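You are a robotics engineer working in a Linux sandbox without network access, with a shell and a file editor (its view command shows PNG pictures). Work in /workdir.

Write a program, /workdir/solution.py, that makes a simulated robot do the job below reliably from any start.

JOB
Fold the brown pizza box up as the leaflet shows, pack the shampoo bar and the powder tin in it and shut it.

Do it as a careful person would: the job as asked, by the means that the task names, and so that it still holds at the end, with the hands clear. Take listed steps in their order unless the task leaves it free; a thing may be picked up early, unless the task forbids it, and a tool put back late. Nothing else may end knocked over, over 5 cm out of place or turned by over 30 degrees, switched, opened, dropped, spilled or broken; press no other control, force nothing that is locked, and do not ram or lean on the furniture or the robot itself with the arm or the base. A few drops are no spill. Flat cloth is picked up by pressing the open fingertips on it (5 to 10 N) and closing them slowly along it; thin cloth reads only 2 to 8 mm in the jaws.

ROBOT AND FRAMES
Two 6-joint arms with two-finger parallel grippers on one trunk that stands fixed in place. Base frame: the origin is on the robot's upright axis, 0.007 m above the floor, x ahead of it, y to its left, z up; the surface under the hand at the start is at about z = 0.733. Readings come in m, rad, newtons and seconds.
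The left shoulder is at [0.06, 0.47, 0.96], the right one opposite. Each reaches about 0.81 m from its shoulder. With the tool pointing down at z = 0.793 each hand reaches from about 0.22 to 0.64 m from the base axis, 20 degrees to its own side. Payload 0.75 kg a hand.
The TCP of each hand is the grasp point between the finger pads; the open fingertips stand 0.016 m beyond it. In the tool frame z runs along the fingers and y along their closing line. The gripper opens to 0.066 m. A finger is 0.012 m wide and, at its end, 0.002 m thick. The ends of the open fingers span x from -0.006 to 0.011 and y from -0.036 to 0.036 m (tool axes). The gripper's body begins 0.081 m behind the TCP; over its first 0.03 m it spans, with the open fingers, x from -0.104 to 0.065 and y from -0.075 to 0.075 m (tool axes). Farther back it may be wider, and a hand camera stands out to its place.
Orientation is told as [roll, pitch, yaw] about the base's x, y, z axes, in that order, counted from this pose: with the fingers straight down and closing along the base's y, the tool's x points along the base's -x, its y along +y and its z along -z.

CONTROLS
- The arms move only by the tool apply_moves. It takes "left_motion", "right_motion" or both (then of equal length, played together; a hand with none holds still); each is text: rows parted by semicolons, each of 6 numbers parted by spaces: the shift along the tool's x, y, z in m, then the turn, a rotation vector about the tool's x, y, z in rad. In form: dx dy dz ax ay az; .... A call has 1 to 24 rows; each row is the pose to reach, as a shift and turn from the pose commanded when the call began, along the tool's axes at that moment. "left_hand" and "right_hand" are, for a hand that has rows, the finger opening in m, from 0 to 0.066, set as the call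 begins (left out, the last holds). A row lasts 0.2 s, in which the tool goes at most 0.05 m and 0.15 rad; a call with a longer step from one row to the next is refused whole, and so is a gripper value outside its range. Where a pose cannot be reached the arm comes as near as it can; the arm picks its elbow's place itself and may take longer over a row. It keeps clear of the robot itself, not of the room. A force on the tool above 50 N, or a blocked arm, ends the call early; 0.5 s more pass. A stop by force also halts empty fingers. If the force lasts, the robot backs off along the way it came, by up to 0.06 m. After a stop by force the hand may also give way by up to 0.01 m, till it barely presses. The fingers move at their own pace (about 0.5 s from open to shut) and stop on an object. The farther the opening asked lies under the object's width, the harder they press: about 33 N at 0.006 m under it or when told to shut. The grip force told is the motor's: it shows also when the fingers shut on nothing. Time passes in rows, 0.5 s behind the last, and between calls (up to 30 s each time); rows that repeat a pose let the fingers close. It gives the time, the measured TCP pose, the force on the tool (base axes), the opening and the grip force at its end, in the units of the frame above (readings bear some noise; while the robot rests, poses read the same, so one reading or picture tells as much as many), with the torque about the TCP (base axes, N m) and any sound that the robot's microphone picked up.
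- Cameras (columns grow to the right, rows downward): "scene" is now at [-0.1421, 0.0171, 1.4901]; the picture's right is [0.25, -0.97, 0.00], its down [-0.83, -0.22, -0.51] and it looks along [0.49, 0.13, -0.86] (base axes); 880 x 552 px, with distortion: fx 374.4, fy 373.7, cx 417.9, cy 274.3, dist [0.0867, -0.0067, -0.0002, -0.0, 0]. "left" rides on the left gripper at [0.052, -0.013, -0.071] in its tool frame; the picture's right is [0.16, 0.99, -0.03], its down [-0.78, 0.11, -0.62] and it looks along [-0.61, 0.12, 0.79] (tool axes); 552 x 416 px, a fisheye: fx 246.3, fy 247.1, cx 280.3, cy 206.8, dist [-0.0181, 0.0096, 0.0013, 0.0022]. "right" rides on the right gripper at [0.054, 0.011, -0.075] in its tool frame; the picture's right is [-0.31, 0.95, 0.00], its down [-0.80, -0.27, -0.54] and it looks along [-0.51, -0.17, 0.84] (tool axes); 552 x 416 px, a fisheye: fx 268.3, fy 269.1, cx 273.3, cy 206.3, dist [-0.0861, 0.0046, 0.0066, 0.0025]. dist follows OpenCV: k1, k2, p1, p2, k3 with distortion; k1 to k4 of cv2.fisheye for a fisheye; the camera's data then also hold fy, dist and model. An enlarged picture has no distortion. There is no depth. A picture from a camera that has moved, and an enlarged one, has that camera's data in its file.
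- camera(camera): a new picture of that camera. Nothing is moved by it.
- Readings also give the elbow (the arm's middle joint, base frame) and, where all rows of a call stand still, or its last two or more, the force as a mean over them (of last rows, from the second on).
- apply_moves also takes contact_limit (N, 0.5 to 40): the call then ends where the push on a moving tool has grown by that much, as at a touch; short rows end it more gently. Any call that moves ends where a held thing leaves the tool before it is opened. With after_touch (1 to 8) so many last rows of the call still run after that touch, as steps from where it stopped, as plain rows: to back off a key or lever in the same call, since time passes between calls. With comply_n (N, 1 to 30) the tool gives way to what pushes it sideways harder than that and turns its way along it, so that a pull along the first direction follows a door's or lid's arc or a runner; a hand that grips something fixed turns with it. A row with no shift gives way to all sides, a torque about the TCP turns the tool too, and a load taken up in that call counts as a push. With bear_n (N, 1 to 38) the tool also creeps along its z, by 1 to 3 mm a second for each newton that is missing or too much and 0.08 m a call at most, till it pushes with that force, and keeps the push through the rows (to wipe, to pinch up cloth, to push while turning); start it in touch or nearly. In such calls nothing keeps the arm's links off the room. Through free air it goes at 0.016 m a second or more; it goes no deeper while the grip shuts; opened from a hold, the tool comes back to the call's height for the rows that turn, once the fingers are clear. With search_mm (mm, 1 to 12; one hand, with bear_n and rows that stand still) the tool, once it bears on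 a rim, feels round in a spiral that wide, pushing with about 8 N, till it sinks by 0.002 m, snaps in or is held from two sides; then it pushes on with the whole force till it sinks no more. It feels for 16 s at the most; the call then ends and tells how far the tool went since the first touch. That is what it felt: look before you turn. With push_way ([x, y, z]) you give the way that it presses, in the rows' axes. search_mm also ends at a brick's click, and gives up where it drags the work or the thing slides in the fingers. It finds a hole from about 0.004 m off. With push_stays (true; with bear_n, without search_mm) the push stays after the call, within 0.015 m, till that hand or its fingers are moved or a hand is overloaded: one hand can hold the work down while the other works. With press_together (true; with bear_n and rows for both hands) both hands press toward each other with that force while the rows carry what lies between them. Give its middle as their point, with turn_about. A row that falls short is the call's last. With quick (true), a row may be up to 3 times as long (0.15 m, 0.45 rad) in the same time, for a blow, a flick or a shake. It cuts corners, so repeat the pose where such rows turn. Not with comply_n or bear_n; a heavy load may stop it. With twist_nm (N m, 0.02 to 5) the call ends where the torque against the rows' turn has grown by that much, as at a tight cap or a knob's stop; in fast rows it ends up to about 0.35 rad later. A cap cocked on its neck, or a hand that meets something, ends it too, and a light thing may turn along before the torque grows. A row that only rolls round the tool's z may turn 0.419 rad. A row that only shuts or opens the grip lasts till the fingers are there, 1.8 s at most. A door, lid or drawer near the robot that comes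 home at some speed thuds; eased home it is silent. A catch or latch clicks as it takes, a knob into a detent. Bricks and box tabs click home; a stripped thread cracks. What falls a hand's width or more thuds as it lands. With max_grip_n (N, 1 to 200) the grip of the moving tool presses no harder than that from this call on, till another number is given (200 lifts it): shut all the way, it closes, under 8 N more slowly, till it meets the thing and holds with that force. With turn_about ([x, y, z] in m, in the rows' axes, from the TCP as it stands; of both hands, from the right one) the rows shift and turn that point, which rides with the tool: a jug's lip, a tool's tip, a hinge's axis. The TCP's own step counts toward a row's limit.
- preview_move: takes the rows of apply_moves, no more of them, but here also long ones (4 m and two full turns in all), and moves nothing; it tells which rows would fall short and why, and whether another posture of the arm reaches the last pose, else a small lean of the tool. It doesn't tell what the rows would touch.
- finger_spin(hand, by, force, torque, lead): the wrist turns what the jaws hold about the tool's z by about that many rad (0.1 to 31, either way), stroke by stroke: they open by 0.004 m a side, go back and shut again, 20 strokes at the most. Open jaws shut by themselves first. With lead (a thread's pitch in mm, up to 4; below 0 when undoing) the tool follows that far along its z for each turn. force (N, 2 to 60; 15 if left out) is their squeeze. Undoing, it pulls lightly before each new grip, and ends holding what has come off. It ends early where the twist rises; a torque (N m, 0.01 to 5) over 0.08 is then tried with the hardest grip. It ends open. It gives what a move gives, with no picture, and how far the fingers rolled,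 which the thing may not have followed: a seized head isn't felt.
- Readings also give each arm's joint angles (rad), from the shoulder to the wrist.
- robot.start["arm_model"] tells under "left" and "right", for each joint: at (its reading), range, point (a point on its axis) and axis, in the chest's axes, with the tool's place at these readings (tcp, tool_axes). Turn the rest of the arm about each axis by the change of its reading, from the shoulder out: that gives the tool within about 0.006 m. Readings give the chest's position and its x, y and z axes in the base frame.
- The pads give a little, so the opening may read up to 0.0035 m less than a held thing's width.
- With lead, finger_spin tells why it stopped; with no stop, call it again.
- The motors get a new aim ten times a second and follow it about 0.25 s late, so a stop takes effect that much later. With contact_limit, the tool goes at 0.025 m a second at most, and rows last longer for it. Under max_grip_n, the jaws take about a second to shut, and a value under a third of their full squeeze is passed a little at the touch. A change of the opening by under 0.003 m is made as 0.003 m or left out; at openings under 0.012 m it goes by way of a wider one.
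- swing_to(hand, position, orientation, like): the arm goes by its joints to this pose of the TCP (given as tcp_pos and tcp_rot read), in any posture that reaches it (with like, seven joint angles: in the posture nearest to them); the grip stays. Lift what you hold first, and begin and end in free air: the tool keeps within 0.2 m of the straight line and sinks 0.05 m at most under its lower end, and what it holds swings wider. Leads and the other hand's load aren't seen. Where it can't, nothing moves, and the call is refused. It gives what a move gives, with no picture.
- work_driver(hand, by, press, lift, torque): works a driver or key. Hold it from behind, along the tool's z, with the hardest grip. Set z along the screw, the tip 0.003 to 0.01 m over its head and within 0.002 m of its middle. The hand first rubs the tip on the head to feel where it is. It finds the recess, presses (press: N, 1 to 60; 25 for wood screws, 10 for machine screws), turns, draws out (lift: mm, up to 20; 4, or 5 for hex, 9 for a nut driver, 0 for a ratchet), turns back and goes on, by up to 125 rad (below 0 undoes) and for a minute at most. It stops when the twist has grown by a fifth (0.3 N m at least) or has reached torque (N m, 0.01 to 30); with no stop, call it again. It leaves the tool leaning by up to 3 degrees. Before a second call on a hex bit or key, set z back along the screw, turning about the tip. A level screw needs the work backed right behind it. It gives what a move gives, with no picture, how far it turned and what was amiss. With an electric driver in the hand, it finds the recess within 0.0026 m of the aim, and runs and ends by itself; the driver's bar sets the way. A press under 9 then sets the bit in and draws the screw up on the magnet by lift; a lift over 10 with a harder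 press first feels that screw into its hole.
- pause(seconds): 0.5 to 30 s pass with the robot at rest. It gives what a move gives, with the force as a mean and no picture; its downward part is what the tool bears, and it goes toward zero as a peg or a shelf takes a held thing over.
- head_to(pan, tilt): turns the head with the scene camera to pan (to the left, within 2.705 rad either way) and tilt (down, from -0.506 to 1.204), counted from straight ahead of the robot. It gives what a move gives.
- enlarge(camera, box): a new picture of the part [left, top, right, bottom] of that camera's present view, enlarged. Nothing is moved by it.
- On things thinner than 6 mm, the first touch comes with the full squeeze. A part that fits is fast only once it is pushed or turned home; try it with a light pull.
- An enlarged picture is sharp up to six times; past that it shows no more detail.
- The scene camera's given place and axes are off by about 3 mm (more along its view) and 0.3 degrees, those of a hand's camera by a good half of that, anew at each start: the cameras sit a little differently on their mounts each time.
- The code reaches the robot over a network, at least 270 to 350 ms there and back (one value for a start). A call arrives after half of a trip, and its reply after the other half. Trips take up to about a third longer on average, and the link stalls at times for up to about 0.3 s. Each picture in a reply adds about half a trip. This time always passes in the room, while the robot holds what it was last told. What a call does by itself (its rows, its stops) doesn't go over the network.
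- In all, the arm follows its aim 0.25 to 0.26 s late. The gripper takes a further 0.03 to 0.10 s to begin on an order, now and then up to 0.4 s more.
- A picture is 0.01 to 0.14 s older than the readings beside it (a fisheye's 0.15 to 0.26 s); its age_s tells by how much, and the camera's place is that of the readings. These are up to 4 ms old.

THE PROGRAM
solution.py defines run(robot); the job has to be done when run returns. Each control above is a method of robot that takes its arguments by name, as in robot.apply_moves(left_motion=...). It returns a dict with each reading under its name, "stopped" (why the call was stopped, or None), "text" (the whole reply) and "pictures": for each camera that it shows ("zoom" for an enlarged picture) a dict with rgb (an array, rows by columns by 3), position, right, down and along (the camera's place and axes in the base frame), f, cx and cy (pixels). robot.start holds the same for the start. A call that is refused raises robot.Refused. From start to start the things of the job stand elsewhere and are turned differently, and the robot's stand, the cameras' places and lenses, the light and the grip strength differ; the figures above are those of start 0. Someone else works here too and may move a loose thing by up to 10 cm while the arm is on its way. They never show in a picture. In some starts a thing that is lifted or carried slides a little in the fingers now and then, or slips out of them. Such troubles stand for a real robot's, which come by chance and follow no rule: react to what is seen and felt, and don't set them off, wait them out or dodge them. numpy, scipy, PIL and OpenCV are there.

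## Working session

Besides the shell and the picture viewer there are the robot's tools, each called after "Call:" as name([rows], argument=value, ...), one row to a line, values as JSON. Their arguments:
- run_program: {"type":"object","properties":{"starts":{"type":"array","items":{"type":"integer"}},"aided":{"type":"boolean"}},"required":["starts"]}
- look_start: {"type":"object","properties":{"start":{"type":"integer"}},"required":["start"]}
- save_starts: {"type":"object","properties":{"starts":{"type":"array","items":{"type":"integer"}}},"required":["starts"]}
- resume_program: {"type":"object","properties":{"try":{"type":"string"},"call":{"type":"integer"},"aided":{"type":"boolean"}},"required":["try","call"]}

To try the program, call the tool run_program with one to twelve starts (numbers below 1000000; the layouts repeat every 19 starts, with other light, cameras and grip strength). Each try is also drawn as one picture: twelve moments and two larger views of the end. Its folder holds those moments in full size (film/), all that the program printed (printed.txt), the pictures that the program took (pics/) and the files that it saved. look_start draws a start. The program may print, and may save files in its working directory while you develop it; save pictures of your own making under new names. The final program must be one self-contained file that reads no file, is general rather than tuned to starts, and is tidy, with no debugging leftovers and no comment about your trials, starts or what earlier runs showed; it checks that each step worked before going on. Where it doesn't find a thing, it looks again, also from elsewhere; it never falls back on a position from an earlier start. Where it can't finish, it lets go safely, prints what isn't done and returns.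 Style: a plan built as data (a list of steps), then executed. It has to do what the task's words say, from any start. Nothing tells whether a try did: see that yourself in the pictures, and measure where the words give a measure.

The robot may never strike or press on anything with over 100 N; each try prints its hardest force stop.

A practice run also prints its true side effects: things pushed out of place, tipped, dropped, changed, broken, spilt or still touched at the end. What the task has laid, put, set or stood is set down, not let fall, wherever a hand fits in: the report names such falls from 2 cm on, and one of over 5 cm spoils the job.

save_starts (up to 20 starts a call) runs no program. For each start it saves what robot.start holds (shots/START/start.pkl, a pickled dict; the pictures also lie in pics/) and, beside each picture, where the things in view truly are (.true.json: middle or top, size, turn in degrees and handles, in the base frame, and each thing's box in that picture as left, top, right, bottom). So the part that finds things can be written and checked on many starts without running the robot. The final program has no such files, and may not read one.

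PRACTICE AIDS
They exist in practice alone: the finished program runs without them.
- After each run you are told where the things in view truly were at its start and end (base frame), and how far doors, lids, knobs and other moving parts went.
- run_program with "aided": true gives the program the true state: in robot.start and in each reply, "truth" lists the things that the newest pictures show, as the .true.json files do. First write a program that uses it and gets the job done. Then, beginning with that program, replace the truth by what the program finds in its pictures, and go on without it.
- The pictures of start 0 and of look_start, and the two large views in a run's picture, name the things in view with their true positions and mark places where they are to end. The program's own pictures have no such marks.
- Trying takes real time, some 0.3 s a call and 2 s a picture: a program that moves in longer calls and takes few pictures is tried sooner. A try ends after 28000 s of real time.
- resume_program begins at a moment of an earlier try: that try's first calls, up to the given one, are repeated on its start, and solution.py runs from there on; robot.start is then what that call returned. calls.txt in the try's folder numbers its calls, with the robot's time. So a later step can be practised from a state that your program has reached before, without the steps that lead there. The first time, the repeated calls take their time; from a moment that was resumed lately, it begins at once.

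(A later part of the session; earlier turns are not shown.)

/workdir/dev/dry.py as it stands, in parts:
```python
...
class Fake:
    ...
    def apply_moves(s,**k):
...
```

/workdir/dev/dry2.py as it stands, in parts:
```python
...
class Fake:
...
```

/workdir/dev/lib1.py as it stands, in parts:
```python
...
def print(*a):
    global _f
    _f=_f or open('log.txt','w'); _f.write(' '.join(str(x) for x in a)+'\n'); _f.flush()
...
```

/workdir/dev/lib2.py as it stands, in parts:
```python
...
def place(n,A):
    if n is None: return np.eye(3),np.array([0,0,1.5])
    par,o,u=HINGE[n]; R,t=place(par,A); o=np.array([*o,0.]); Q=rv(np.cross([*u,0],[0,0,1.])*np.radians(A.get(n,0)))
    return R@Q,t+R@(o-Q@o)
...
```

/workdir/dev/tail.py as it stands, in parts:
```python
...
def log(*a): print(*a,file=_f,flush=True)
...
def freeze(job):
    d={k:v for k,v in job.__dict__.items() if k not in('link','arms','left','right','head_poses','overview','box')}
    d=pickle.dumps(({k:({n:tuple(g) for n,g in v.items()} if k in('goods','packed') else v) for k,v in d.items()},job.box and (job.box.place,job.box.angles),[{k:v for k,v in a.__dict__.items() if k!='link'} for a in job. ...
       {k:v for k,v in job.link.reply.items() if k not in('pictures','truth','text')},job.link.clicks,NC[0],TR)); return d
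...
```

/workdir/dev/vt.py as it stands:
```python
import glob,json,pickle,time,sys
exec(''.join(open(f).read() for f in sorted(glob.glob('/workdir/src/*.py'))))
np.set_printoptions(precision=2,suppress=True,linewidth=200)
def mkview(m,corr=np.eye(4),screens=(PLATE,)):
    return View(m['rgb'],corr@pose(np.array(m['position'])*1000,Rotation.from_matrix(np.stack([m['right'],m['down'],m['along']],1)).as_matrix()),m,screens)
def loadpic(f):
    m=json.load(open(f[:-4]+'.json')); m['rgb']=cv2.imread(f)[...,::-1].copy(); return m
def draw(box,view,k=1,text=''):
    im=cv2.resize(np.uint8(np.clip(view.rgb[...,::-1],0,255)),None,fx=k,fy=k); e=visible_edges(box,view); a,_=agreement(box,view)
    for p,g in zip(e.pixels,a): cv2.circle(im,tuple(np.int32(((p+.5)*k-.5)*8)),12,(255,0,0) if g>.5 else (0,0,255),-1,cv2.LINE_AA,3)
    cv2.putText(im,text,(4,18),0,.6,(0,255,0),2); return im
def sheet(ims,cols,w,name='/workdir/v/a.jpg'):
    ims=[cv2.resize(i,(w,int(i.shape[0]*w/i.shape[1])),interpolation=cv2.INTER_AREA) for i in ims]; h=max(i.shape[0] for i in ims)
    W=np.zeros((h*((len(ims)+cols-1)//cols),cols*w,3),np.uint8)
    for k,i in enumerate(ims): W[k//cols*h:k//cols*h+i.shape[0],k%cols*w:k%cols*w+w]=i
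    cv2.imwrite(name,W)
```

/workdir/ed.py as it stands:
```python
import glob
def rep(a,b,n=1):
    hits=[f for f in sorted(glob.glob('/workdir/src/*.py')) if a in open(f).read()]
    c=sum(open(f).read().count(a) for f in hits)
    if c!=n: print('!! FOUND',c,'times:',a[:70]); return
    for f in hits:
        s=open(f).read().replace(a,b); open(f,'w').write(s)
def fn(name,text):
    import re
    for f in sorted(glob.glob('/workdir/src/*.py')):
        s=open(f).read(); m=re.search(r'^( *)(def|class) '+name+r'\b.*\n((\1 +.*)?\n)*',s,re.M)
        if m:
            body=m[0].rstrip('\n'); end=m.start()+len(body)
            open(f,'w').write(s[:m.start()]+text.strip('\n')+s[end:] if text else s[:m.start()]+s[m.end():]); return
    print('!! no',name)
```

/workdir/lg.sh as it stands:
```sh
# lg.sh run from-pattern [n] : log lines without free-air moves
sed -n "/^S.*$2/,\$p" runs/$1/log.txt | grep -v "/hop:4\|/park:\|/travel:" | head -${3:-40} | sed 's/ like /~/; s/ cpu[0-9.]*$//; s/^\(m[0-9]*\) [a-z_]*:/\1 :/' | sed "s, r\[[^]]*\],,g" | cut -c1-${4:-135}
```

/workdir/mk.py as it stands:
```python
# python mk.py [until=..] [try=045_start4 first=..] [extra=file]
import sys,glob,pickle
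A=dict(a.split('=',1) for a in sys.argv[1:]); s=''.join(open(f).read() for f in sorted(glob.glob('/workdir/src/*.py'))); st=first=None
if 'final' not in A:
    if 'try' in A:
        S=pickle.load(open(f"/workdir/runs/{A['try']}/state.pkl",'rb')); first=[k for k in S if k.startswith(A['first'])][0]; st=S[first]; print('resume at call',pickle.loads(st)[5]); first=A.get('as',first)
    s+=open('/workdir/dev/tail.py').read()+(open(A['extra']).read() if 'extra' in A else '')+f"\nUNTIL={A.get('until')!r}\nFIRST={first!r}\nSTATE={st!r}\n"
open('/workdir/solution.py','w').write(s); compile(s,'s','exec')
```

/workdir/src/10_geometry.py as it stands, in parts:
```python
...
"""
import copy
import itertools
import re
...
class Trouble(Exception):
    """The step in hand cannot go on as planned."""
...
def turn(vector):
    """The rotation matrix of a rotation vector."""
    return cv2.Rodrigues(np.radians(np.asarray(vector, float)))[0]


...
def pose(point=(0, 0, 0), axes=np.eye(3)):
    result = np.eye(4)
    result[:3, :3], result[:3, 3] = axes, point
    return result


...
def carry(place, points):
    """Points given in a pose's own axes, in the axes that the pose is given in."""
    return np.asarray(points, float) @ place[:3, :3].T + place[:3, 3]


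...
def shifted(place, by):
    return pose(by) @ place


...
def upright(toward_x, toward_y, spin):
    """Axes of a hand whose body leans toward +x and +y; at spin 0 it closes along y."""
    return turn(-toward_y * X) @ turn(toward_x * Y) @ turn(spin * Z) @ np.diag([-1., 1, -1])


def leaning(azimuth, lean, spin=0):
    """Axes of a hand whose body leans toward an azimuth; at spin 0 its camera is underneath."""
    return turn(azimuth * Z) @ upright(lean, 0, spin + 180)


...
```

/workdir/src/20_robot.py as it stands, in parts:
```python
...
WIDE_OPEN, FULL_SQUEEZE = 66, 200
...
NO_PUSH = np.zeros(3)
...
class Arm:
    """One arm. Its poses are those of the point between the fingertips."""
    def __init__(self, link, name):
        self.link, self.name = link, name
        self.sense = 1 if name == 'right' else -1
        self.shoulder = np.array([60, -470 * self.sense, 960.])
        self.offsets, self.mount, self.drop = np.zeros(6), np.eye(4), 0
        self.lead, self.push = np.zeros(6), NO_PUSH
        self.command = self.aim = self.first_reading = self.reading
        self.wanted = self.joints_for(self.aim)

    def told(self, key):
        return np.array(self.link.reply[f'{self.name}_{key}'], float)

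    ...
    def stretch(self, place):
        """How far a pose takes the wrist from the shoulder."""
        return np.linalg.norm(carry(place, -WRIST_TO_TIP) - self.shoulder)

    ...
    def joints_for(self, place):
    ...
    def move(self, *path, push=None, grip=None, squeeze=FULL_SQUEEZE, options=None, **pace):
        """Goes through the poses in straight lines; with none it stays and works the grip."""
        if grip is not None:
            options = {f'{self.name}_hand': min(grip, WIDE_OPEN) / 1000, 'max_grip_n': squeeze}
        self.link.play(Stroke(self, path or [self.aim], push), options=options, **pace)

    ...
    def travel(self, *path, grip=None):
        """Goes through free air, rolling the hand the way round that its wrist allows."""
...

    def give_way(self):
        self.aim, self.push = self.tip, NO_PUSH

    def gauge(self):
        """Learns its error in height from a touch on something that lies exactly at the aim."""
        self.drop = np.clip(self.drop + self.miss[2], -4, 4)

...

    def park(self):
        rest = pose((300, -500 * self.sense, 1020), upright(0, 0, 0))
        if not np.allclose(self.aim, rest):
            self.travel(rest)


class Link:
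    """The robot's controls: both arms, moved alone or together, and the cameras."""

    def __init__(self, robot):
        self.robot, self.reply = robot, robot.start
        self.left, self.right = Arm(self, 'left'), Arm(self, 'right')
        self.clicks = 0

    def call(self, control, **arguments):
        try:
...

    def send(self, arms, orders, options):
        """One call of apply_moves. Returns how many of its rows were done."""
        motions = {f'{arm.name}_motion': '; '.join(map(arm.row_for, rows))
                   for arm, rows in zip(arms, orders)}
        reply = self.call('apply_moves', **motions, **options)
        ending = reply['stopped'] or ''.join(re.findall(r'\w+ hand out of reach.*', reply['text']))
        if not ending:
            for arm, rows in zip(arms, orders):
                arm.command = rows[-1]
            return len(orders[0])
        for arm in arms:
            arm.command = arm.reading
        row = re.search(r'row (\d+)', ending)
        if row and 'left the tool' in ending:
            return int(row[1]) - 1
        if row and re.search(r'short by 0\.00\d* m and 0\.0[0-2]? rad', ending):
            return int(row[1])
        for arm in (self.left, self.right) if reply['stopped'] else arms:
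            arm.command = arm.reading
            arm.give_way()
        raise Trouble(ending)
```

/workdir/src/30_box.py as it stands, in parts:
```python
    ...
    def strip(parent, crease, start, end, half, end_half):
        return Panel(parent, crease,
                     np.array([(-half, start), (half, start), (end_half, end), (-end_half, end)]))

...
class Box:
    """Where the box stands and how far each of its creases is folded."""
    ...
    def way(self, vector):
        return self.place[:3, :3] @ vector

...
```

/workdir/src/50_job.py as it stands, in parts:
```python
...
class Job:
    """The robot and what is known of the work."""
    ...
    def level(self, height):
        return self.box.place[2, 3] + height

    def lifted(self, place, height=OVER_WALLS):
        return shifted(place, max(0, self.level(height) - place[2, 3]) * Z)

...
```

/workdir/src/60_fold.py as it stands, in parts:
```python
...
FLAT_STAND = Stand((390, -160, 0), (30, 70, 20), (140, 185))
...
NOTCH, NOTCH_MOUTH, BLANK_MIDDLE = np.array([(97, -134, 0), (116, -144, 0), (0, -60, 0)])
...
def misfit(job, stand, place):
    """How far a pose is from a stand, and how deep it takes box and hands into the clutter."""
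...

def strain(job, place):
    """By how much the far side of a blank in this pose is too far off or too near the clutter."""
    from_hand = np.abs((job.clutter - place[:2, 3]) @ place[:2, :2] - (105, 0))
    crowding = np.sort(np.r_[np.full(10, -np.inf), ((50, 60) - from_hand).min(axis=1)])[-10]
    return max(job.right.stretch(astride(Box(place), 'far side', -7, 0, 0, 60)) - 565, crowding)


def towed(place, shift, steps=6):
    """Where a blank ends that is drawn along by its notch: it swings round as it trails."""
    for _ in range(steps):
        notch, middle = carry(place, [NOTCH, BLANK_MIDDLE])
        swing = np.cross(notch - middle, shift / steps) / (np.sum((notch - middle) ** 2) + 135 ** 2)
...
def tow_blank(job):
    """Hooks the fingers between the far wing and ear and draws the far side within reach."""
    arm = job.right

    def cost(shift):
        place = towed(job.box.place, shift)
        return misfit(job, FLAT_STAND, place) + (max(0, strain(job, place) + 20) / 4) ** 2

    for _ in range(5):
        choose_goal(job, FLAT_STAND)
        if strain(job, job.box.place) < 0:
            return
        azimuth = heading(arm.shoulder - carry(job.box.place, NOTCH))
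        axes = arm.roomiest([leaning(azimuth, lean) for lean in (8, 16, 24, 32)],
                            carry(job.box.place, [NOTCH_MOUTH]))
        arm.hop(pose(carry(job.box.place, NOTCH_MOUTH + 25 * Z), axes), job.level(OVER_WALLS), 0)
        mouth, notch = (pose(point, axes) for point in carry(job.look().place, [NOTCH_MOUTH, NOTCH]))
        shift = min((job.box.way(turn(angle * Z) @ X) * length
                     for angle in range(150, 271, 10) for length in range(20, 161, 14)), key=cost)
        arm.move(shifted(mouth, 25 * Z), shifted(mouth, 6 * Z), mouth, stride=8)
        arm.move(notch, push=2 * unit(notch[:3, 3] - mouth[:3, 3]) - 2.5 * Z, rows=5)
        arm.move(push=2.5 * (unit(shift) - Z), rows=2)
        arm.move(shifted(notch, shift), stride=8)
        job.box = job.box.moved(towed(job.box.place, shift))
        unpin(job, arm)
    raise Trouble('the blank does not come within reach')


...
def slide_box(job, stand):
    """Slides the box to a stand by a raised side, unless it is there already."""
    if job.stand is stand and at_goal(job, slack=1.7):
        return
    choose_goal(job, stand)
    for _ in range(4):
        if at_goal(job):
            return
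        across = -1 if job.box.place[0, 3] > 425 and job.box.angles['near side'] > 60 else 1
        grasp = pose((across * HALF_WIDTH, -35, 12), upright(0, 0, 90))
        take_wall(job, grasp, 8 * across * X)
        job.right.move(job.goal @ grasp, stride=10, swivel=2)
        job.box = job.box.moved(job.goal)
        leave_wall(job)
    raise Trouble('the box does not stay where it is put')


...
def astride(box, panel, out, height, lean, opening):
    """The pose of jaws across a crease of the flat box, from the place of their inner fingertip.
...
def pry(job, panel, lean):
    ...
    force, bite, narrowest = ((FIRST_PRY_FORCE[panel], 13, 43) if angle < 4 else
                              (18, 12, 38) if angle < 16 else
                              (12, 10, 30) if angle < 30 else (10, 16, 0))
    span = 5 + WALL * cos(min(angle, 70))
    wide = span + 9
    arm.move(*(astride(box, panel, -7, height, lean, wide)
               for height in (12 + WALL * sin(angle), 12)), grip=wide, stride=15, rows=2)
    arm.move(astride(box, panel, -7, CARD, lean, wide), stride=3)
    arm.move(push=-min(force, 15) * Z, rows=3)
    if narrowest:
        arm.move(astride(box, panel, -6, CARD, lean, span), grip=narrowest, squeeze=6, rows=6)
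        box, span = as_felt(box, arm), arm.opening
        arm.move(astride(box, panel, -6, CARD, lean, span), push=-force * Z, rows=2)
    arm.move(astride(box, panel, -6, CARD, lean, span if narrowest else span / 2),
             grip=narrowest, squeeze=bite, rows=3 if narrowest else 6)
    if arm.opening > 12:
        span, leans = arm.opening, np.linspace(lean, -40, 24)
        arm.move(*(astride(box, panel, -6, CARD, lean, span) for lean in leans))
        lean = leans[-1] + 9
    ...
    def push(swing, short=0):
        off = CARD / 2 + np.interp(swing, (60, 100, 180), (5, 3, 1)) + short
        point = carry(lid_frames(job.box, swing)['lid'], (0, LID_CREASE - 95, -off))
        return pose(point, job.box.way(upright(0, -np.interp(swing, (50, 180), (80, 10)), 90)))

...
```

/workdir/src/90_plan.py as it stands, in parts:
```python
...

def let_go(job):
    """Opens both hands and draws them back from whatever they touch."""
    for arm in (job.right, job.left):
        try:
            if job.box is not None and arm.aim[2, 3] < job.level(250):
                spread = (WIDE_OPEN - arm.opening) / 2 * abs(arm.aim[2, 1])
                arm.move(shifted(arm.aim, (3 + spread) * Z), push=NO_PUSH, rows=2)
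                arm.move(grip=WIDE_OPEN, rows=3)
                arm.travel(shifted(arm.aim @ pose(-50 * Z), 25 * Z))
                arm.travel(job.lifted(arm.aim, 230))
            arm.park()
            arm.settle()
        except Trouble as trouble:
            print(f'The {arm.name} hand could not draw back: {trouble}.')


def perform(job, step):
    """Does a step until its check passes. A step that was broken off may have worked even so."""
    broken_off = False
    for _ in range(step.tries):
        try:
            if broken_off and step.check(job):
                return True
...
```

```bash
cd /workdir; python - <<'E'
from ed import *
rep("job.stand is stand","job.stand == stand")
s=open('dev/tail.py').read()
s=s.replace("    d=pickle.dumps(({k:","    d['stand']=d['stand'] and tuple(d['stand'])\n    d=pickle.dumps(({k:")
open('dev/tail.py','w').write(s)
E
cat > dev/pry.py <<'E'
import sys,re
for run in sys.argv[1:]:
    o=run
    for l in open(f'/workdir/runs/{run}/log.txt'):
        m=re.match(r'L.* ([fn]s) (\S+) like',l)
        if m: o+=f' |{m[1]} {m[2]}'
        m=re.match(r'S.* (raise|crease) the (\w+) side \| \[ *(\S+)\. +(\S+)\. .*\] (\S+)',l)
        if m: print(o); o=f'  {m[1]} {m[2]} {m[3]},{m[4]},{float(m[5])%360-180:.0f}'
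        m=re.match(r'm\d+ (\w+):\d+(/pry:(\d+))? r .* w(\S+) F\[(\S+) \S+ (\S+)\](.*)',l)
        if m and m[3]=='24':
            a=re.search(r'[fn]s=(\d+)',m[7]); o+=f" w{float(m[4]):.0f} F{m[5]},{m[6]}"+(f' a{a[1]}' if a else '')
        if m and m[1]=='tow_blank' and 'box' in l: o+=' tow'+l[l.index('box[')+3:].strip()
        if 'limit' in l or 'SHORT' in l: o+=' STOP'
        if l.startswith('S') and 'ear in' in l: break
    print(o)
E
python dev/pry.py 060_start{1,3,8,9,17}; sh lg.sh 060_start17 "raise the far" 50 170 | tail -22
```

```text
060_start1
  raise far 339,-315,-28 |fs -0/0 w48 F-2,38 a43 |fs 19/19 w40 F-2,23 a61 |fs 29/29 w37 F0,22 a72 |fs 35/36 w2 F-2,14 a127 |fs 88/91 |fs 69/72
060_start3
  raise far 338,-251,-11 |fs -0/0 w40 F-2,32 a5 |fs 5/5 w37 F3,18 |fs 5/6 w44 F2,21 a42 |fs 17/17 w41 F0,20 a60 |fs 27/28 w37 F1,20 a72 |fs 34/36 w2 F2,12 a123 |fs 87/90 |fs 68/71
060_start8
  raise far 430,-122,35 tow[405 -210 743 -165] |fs -0/0 w45 F4,20 a41 |fs 16/17 w42 F4,6 a58 |fs 25/27 w35 F2,8 a71 |fs 33/36 w7 F0,18 a116 |fs 87/89 |fs 67/69
060_start9
  raise far 453,-6,12 tow[451 -6 745 -169] tow[423 -65 745 164] SHORT row 19 (row 19: the arm can't take that pose from this posture; short by 0.005 m and 0.0 rad) STOP tow[421 -73 745 162] SHORT row 1 (row 1: the arm can't take that pose from this posture; short by 0.008 m and 0.0 rad) STOP tow[418 -82 745 158] tow[415 -76 745 159] tow[406 -87 745 154] |fs 0/0 w41 F-2,29 |fs 0/0 w40 F-1,28 a9 |fs 9/9 w45 F0,22 a49 |fs 21/21 w41 F-1,16 a63 |fs 31/31 w26 F-8,22 a85 |fs 47/49 w8 F-1,14 a115 |fs 87/89 |fs 67/69
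060_start17
  raise far 448,-227,28 |fs -0/0 w49 F3,17 a41 STOP |fs 16/16 |fs 16/16 |fs 16/16
m74 :6/pry:17 r [103.8 -0.6 3.1] e[1.8 -0.6 1 ] w53.4 F[9 6 9]
m75 :6/pry:19 r [103.6 -0.5 2.1] e[-0.4 0 0 ] w53.4 F[-6 -3 29]
m76 :6/pry:20 r [103.6 -0.6 2 ] e[-0.4 -0 -0.1] w53.2 F[-2 0 29]
m77 :6/pry:24 r [93.9 4.7 20.5] e[-3.8 5.3 0.4] w48.6 F[3 4 17] fs=41 box[440 -231 737 -153] SHORT row 23 (row 23: the arm can't take that pose from this posture; short b
m78 :6 r [85 2.8 18.9] e[-8.9 -1.9 -9.6] w41.6 F[3 4 7] fs=16 box[431 -235 737 -152]
m79 :7 r [86.1 4.7 24.3] e[-7.8 -0 -4.2] w62.7 F[1 2 12] box[426 -238 737 -152]
m81 :11/settle:4 l [206.8 712.4 284.9] e[-4.1 0.7 -2.5] w66.0 F[-4 0 -3]
L84 pic29 err[-11.8  -0.   -0.4] fs 16/16~0.98
m85 :9/choose_goal:1 r [76.7 7.1 194.3] e[-13.2 4.1 -35.7] w65.6 F[0 0 -4]
m86 :6 r [63.1 10 166.7] e[-13.5 2.9 -30.7] w65.6 F[-1 0 1]
m87 :11/settle:4 l [280.7 703.4 287.8] e[0.8 -0.2 0.4] w66.0 F[-4 0 -4]
L88 pic30 err[-11.8   0.   -0.4] fs 16/16~0.98
m89 :9/choose_goal:1 r [48.2 11.6 196.8] e[-14.9 1.6 -33.2] w65.6 F[0 0 -4]
m90 :6 r [33.9 14.6 171.2] e[-14.3 3.1 -28.6] w65.6 F[-2 -2 0]
m91 :11/settle:4 l [279.9 704 286.7] e[0.2 0.3 -0.7] w66.0 F[-4 1 -3]
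L92 pic31 err[-11.8   0.   -0.4] fs 16/16~0.98
m93 :9/choose_goal:1 r [20.7 17.2 198.8] e[-13.2 2.6 -31.2] w65.6 F[0 1 -4]
m94 :6 r [5.5 21 174.2] e[-15.2 3.8 -27.6] w65.6 F[-5 -4 -1]
m95 :11/settle:4 l [279.2 705.1 287.3] e[-0.5 1.4 -0.1] w66.0 F[-4 1 -3]
m96 :25/_run_code:23 r [-9.8 25 152.5] e[-15.3 4 -24.7] w65.6 F[-1 -2 0]
m97 :25/_run_code:23 l [279.8 703.2 286.9] e[0.2 -0.5 -0.5] w66.0 F[-4 1 -2]
S97 t202 end | [ 402. -250.  737.] -151.0 fs=16 cpu 24
```

```bash
cd /workdir && sh lg.sh 060_start9 "raise the far" 32 150 | grep -v "^L\|choose_goal\|hop:5" ;  sh lg.sh 060_start8 "raise the far" 14 150 | grep -v "^L\|choose_goal\|hop:5"
```

```text
S63 t149 raise the far side | [453.  -6. 744.] -168.0 
m69 :19 r [118.3 -141.9 3.4] e[2.3 2.1 3.4] w0.0 F[-5 -2 3]
m70 :20 r [97 -135.1 2.1] e[-0 -1.1 2.1] w0.0 F[5 -1 1] box[451 -6 745 -169]
m71 :21 r [96 -135.4 1.9] e[-1 -1.4 1.9] w0.0 F[7 6 1]
m72 :22 r [-20.9 -205.7 4.2] e[20.6 8.3 4.2] w0.0 F[5 4 -2] box[423 -65 745 164] SHORT row 19 (row 19: the arm can't take that pose from this posture;
m73 :22 r [-30.1 -214.6 3.2] e[11.4 -0.6 3.2] w0.0 F[5 4 -2] box[421 -73 745 162] SHORT row 1 (row 1: the arm can't take that pose from this posture; 
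m74 :22 r [-43.2 -225 2.8] e[-1.6 -11 2.8] w0.0 F[3 4 -1] box[418 -82 745 158]
m75 :24/unpin:2 r [101.1 -139.4 4.9] e[4.1 -5.4 4.9] w0.0 F[4 2 -3]
m76 :24/unpin:3 r [97.1 -141 80.8] e[0.1 -7 0.8] w0.0 F[0 0 -4]
m84 :19 r [116.3 -143.3 -0.3] e[0.3 0.7 -0.3] w0.0 F[-3 -1 5]
m85 :20 r [93.9 -129.5 0.1] e[-3.1 4.5 0.1] w0.0 F[6 2 -2] box[415 -76 745 159]
m86 :21 r [93.8 -132.9 -0.2] e[-3.2 1.1 -0.2] w0.0 F[6 7 0]
m87 :22 r [87.5 -169.7 0 ] e[2.1 -3.7 0 ] w0.0 F[6 4 -2] box[406 -87 745 154]
m88 :24/unpin:2 r [100.4 -132.3 2 ] e[3.4 1.7 2 ] w0.0 F[0 -1 -4]
m89 :24/unpin:3 r [96.7 -133.6 80 ] e[-0.3 0.4 -0 ] w0.0 F[0 -1 -3]
m98 :6/pry:12 r [107.6 -0.4 10.7] e[2.1 -0.4 -0.2] w61.9 F[-6 -4 1]
m99 :6/pry:14 r [108.7 2.2 5.5] e[3.3 2.2 3.5] w61.9 F[2 2 2]
m100 :6/pry:15 r [107.3 -0.7 1 ] e[1.8 -0.7 -1 ] w61.9 F[4 5 15]
S64 t148 raise the far side | [ 430. -122.  743.] -145.0 
m70 :19 r [117.8 -143.7 6.3] e[1.8 0.3 6.3] w0.0 F[-9 -5 7]
m71 :20 r [100.2 -135.4 6.2] e[3.2 -1.4 6.2] w0.0 F[11 3 0]
m72 :21 r [97.7 -135.5 6.2] e[0.7 -1.5 6.2] w0.0 F[5 6 3]
m73 :22 r [-27.6 -211.3 6.3] e[1.8 -4.3 6.3] w0.0 F[5 3 3] box[405 -210 743 -165]
m74 :24/unpin:2 r [100 -130.8 6.4] e[3 3.2 6.4] w0.0 F[-2 0 -1] box[400 -208 743 -163]
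m75 :24/unpin:3 r [95 -129.3 79.4] e[-2 4.7 -0.6] w0.0 F[0 0 -3]
```

```bash
cd /workdir && python - <<'E'
from ed import *
fn('strain','''
def strain(job, place):
    """Above zero if a blank's far side is too far off, crowded or in line with the forearm."""
    arm = job.right
    above, *rocked = (astride(Box(place), 'far side', -7, height, lean, 50)
                      for height, lean in ((60, 0), (0, -26), (0, -34), (0, -42)))
    from_hand = np.abs((job.clutter - place[:2, 3]) @ place[:2, :2] - (105, 0))
    crowding = np.sort(np.r_[np.full(10, -np.inf), ((50, 60) - from_hand).min(axis=1)])[-10]
    return max(arm.stretch(above) - 565, crowding,
               *(50 - 200 * arm.joints_for(hand)[4] for hand in rocked))
''')
rep("        arm.move(shifted(notch, shift), stride=8)","        arm.move(pose(notch[:3, 3] + shift, leaning(azimuth, 8)), stride=8)")
rep('''        place = towed(job.box.place, shift)
        return misfit(job, FLAT_STAND, place) + (max(0, strain(job, place) + 20) / 4) ** 2
''','''        place = towed(job.box.place, shift)
        overreach = arm.stretch(pose(carry(place, NOTCH), leaning(azimuth, 8))) - 570
        return misfit(job, FLAT_STAND, place) + max(0, strain(job, place) / 4 + 5, overreach) ** 2
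''')
rep('''    arm.move(push=-min(force, 15) * Z, rows=3)
''','''    arm.move(push=-min(force, 15) * Z, rows=3)
    arm.gauge()
''')
fn('send','''
    def send(self, arms, orders, options):
        """One call of apply_moves. Returns how many of its rows were done."""
        motions = {f'{arm.name}_motion': '; '.join(map(arm.row_for, rows))
                   for arm, rows in zip(arms, orders)}
        reply = self.call('apply_moves', **motions, **options)
        stop = reply['stopped'] or ''
        ending = stop or ''.join(re.findall(r'\\w+ hand out of reach.*', reply['text']))
        row = re.search(r'row (\\d+)', ending)
        done = int(row[1]) if row else len(orders[0])
        for arm, rows in zip(arms, orders):
            arm.command = arm.reading if stop else rows[done - 1]
        if 'left the tool' in stop:
            return done - 1
        if not ending or re.search(r'short by 0\\.00\\d* m and 0\\.0(?:[0-3]\\d*)? rad', ending):
            return done
        for arm in (self.left, self.right) if stop else arms:
            arm.give_way()
        raise Trouble(ending)
''')
fn('give_way','''
    def give_way(self):
        """Takes up the pose in which a broken-off move has left the arm."""
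        self.command, self.aim, self.push = self.reading, self.tip, NO_PUSH
''')
E
grep -h -B1 -A2 "SHORT" runs/05[4-9]*/log.txt | cut -c1-210 | sed "s, r\[[^]]*\],,g" | head -30
```

```text
L159 pic44 err[-0.5  2.6  0.4] ns 0/0 like 0.96 cpu0.5
m160 raise_side:6/pry:11 r [-106.4 0.9 16.8] e[-1 0.9 5.9] w62.0 F[2 1 2] SHORT row 4 (row 4: the arm would meet the robot's body; short by 0.005 m and 0.0 rad)
m161 raise_side:6/pry:11 r [-106.5 0.8 16.3] e[-1 0.8 5.4] w62.0 F[2 0 3] SHORT row 1 (row 1: the arm would meet the robot's body; short by 0.009 m and 0.0 rad)
m162 raise_side:6/pry:11 r [-106.5 0.8 16.3] e[-1 0.8 5.4] w62.0 F[1 0 2] SHORT row 1 (row 1: the arm would meet the robot's body; short by 0.009 m and 0.0 rad)
m163 raise_side:6/pry:13 r [-106.5 0.8 16.3] e[-1 0.8 14.4] w62.0 F[2 0 2] SHORT row 1 (row 1: the arm would meet the robot's body; short by 0.011 m and 0.0 rad)
m164 let_go:5 r [-108.7 0.2 21.1] e[-2.3 -0.6 1.8] w62.0 F[2 2 -4]
m165 let_go:6 r [-109.9 -0.1 21.3] e[-3.4 -0.9 2 ] w66.0 F[1 1 -4]
--
L175 pic47 err[-0.5  2.7  0.4] ns 0/0 like 0.96 cpu0.4
m176 raise_side:6/pry:11 r [-104.9 -0.8 16.6] e[0.6 -0.8 5.7] w62.0 F[2 -1 2] SHORT row 4 (row 4: the arm would meet the robot's body; short by 0.003 m and 0.0 rad)
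m177 raise_side:6/pry:11 r [-105 -0.8 16.3] e[0.4 -0.8 5.4] w62.0 F[2 0 3] SHORT row 1 (row 1: the arm would meet the robot's body; short by 0.009 m and 0.017 rad)
m178 let_go:5 r [-106.2 -1.7 20 ] e[-1.1 -0.9 0.8] w62.0 F[3 2 -4]
m179 let_go:6 r [-107 -2.1 20.1] e[-1.9 -1.3 0.9] w66.0 F[2 2 -4]
--
L189 pic50 err[-0.4  2.6  0.4] ns 0/0 like 0.96 cpu0.4
m190 raise_side:6/pry:11 r [-104.6 0.2 13.6] e[0.9 0.2 2.7] w62.0 F[2 -1 3] SHORT row 4 (row 4: the arm would meet the robot's body; short by 0.003 m and 0.0 rad)
m191 raise_side:6/pry:11 r [-104.5 0.2 13.3] e[1 0.2 2.4] w62.0 F[1 -1 3] SHORT row 1 (row 1: the arm would meet the robot's body; short by 0.007 m and 0.017 rad)
m192 let_go:5 r [-102.4 0.9 18.7] e[2.1 0.8 2.4] w62.0 F[2 1 -4]
m193 let_go:6 r [-102.7 0.5 18.8] e[1.8 0.3 2.5] w66.0 F[2 0 -4]
--
m239 let_go:7/travel:17 r [-20.7 -3.5 73.7] e[3.1 -4.1 -12.3] w39.9 F[-8 -5 2] box[434 -182 800 -177]
m240 let_go:8/travel:17 r [-21.2 -4.6 209.5] e[2.6 -5.3 -20.5] w39.9 F[-1 0 -4] box[433 -184 936 -178] SHORT row 5 (row 5: joint 5 at its end (1 is at the shoulder); short by 0.007 m and 0.0 r
m241 let_go:9/park:3 r [-113.3 -310.7 284.8] e[-6.3 1.1 7 ] w39.5 F[4 0 2] fs=75 ns=79 box[367 -519 788 128] HEARD thud
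m242 let_go:10/settle:4 r [-113.1 -309.7 281.2] e[-6 2.1 3.4] w39.5 F[-5 0 -4] box[368 -523 791 129]
--
m312 fold_ear:10/hold_blank:6 l [-39.2 165.4 76.1] e[0.4 0.7 -3.9] w56.0 F[1 -4 -3]
m313 fold_ear:10/hold_blank:6 l [-58.5 206.8 56 ] e[3 2.8 28 ] w56.0 F[1 -2 2] SHORT row 8 (row 8: joint 2 at its end (1 is at the shoulder); short by 0.022 m and 0.017 rad)
m314 let_go:6 r [2.8 -29 84.4] e[2.8 1 1.4] w0.0 F[0 -1 -5]
m315 let_go:7 r [2.7 -28.9 85.2] e[2.7 1.1 2.2] w65.9 F[-1 0 -4]
--
```

```bash
cd /workdir && python - <<'E'
from ed import *
fn('give_way','''
    def give_way(self, unloaded):
        """Takes up the pose in which a broken-off move has left the arm."""
        self.aim, self.push = self.tip, NO_PUSH
        if unloaded:
            self.command = self.reading
''')
rep("            arm.command = arm.reading if stop else rows[done - 1]","            arm.command = arm.reading if stop or ending and not arm.push.any() else rows[done - 1]")
rep("""if stop else arms:
            arm.give_way()""","""if stop else arms:
            arm.give_way(unloaded=bool(stop))""")
rep("                arm.give_way()\n","                arm.give_way(unloaded=True)\n")
fn('let_go','''
def let_go(job):
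    """Opens both hands and draws them back from whatever they touch, as far as they will go."""
    def ease_off(arm):
        spread = (WIDE_OPEN - arm.opening) / 2 * abs(arm.aim[2, 1])
        arm.move(shifted(arm.aim, (3 + spread) * Z), push=NO_PUSH, rows=3)

    def open_wide(arm):
        arm.move(grip=WIDE_OPEN, rows=3)

    def draw_back(arm):
        arm.travel(shifted(arm.aim @ pose(-50 * Z), 25 * Z))

    def rise(arm):
        arm.travel(job.lifted(arm.aim, 200))

    for arm in (job.right, job.left):
        low = job.box is not None and arm.aim[2, 3] < job.level(250)
        for stage in [ease_off, open_wide, draw_back, rise] * int(low) + [Arm.unwind, Arm.settle]:
            with contextlib.suppress(Trouble):
                stage(arm)
''')
rep("import copy\n","import contextlib\nimport copy\n")
E
grep -n "swing_to" dev/*.py | cut -c1-260 | head -5
```

```text
dev/dry.py:32:    def swing_to(s,hand,position,orientation,like): s.c[hand]=(np.array(position),Rot.from_euler('xyz',orientation).as_matrix()@R0); s.check(hand); return s.out()
dev/lib2.py:52:    b.last=b.r.swing_to(hand=h,position=list(b.cmd[h][0]),orientation=list(Rot.from_matrix(b.cmd[h][1]@R0).as_euler('xyz')),like=list(np.insert(q,2,0))); b.note(b.last)
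```

```bash
cd /workdir && python - <<'E'
from ed import *
fn('park','''
    def park(self):
        if not np.allclose(self.aim, self.rest):
            self.travel(self.rest)

    def unwind(self):
        """Parks the arm, by way of its joints if its wrist has come to bend the other way."""
        joints = np.delete(self.told('joint angles'), 2)
        if np.abs(joints - self.joints_for(self.reading)).max() > 1:
            self.link.call('swing_to', hand=self.name, position=(self.rest[:3, 3] / 1000).tolist(),
                           orientation=[0, 0, 0],
                           like=np.insert(self.joints_for(self.rest), 2, 0).tolist())
            self.give_way(unloaded=True)
        self.park()
''')
rep('''        self.offsets, self.mount, self.drop =''','''        self.rest = pose((300, -500 * self.sense, 1020), upright(0, 0, 0))
        self.offsets, self.mount, self.drop =''')
E
python mk.py; cat > /tmp/t.py <<'E'
import sys; sys.argv=['x']
exec(open('/workdir/dev/dry2.py').read())
job=Job(Fake())
for a in job.arms: print(np.delete(a.told('joint angles'),2)-a.joints_for(a.reading))
L="433,-114,-42 339,-315,-28 410,-67,-3 338,-251,-11 344,-149,-5 338,-111,14 471,-109,-2 335,-117,14 430,-122,35 453,-6,12 449,-85,-36 347,-200,8 406,-240,-15 384,-126,-8 416,-165,-3 413,-88,2 402,-64,24 448,-227,28 345,-57,26".split()
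job.clutter=np.zeros((0,2))
print([(i,round(strain(job,pose((x,y,740),turn(a*Z))))) for i,(x,y,a) in enumerate(map(eval,L))])
E
python /tmp/t.py
```

```text
[ 0.  0. -0.  0.  0. -0.]
[-0.  0. -0.  0. -0. -0.]
[(0, -27), (1, -39), (2, 40), (3, -36), (4, -65), (5, -25), (6, 62), (7, -31), (8, 44), (9, 128), (10, 12), (11, -23), (12, -53), (13, -24), (14, -15), (15, 34), (16, 60), (17, 26), (18, 29)]
```

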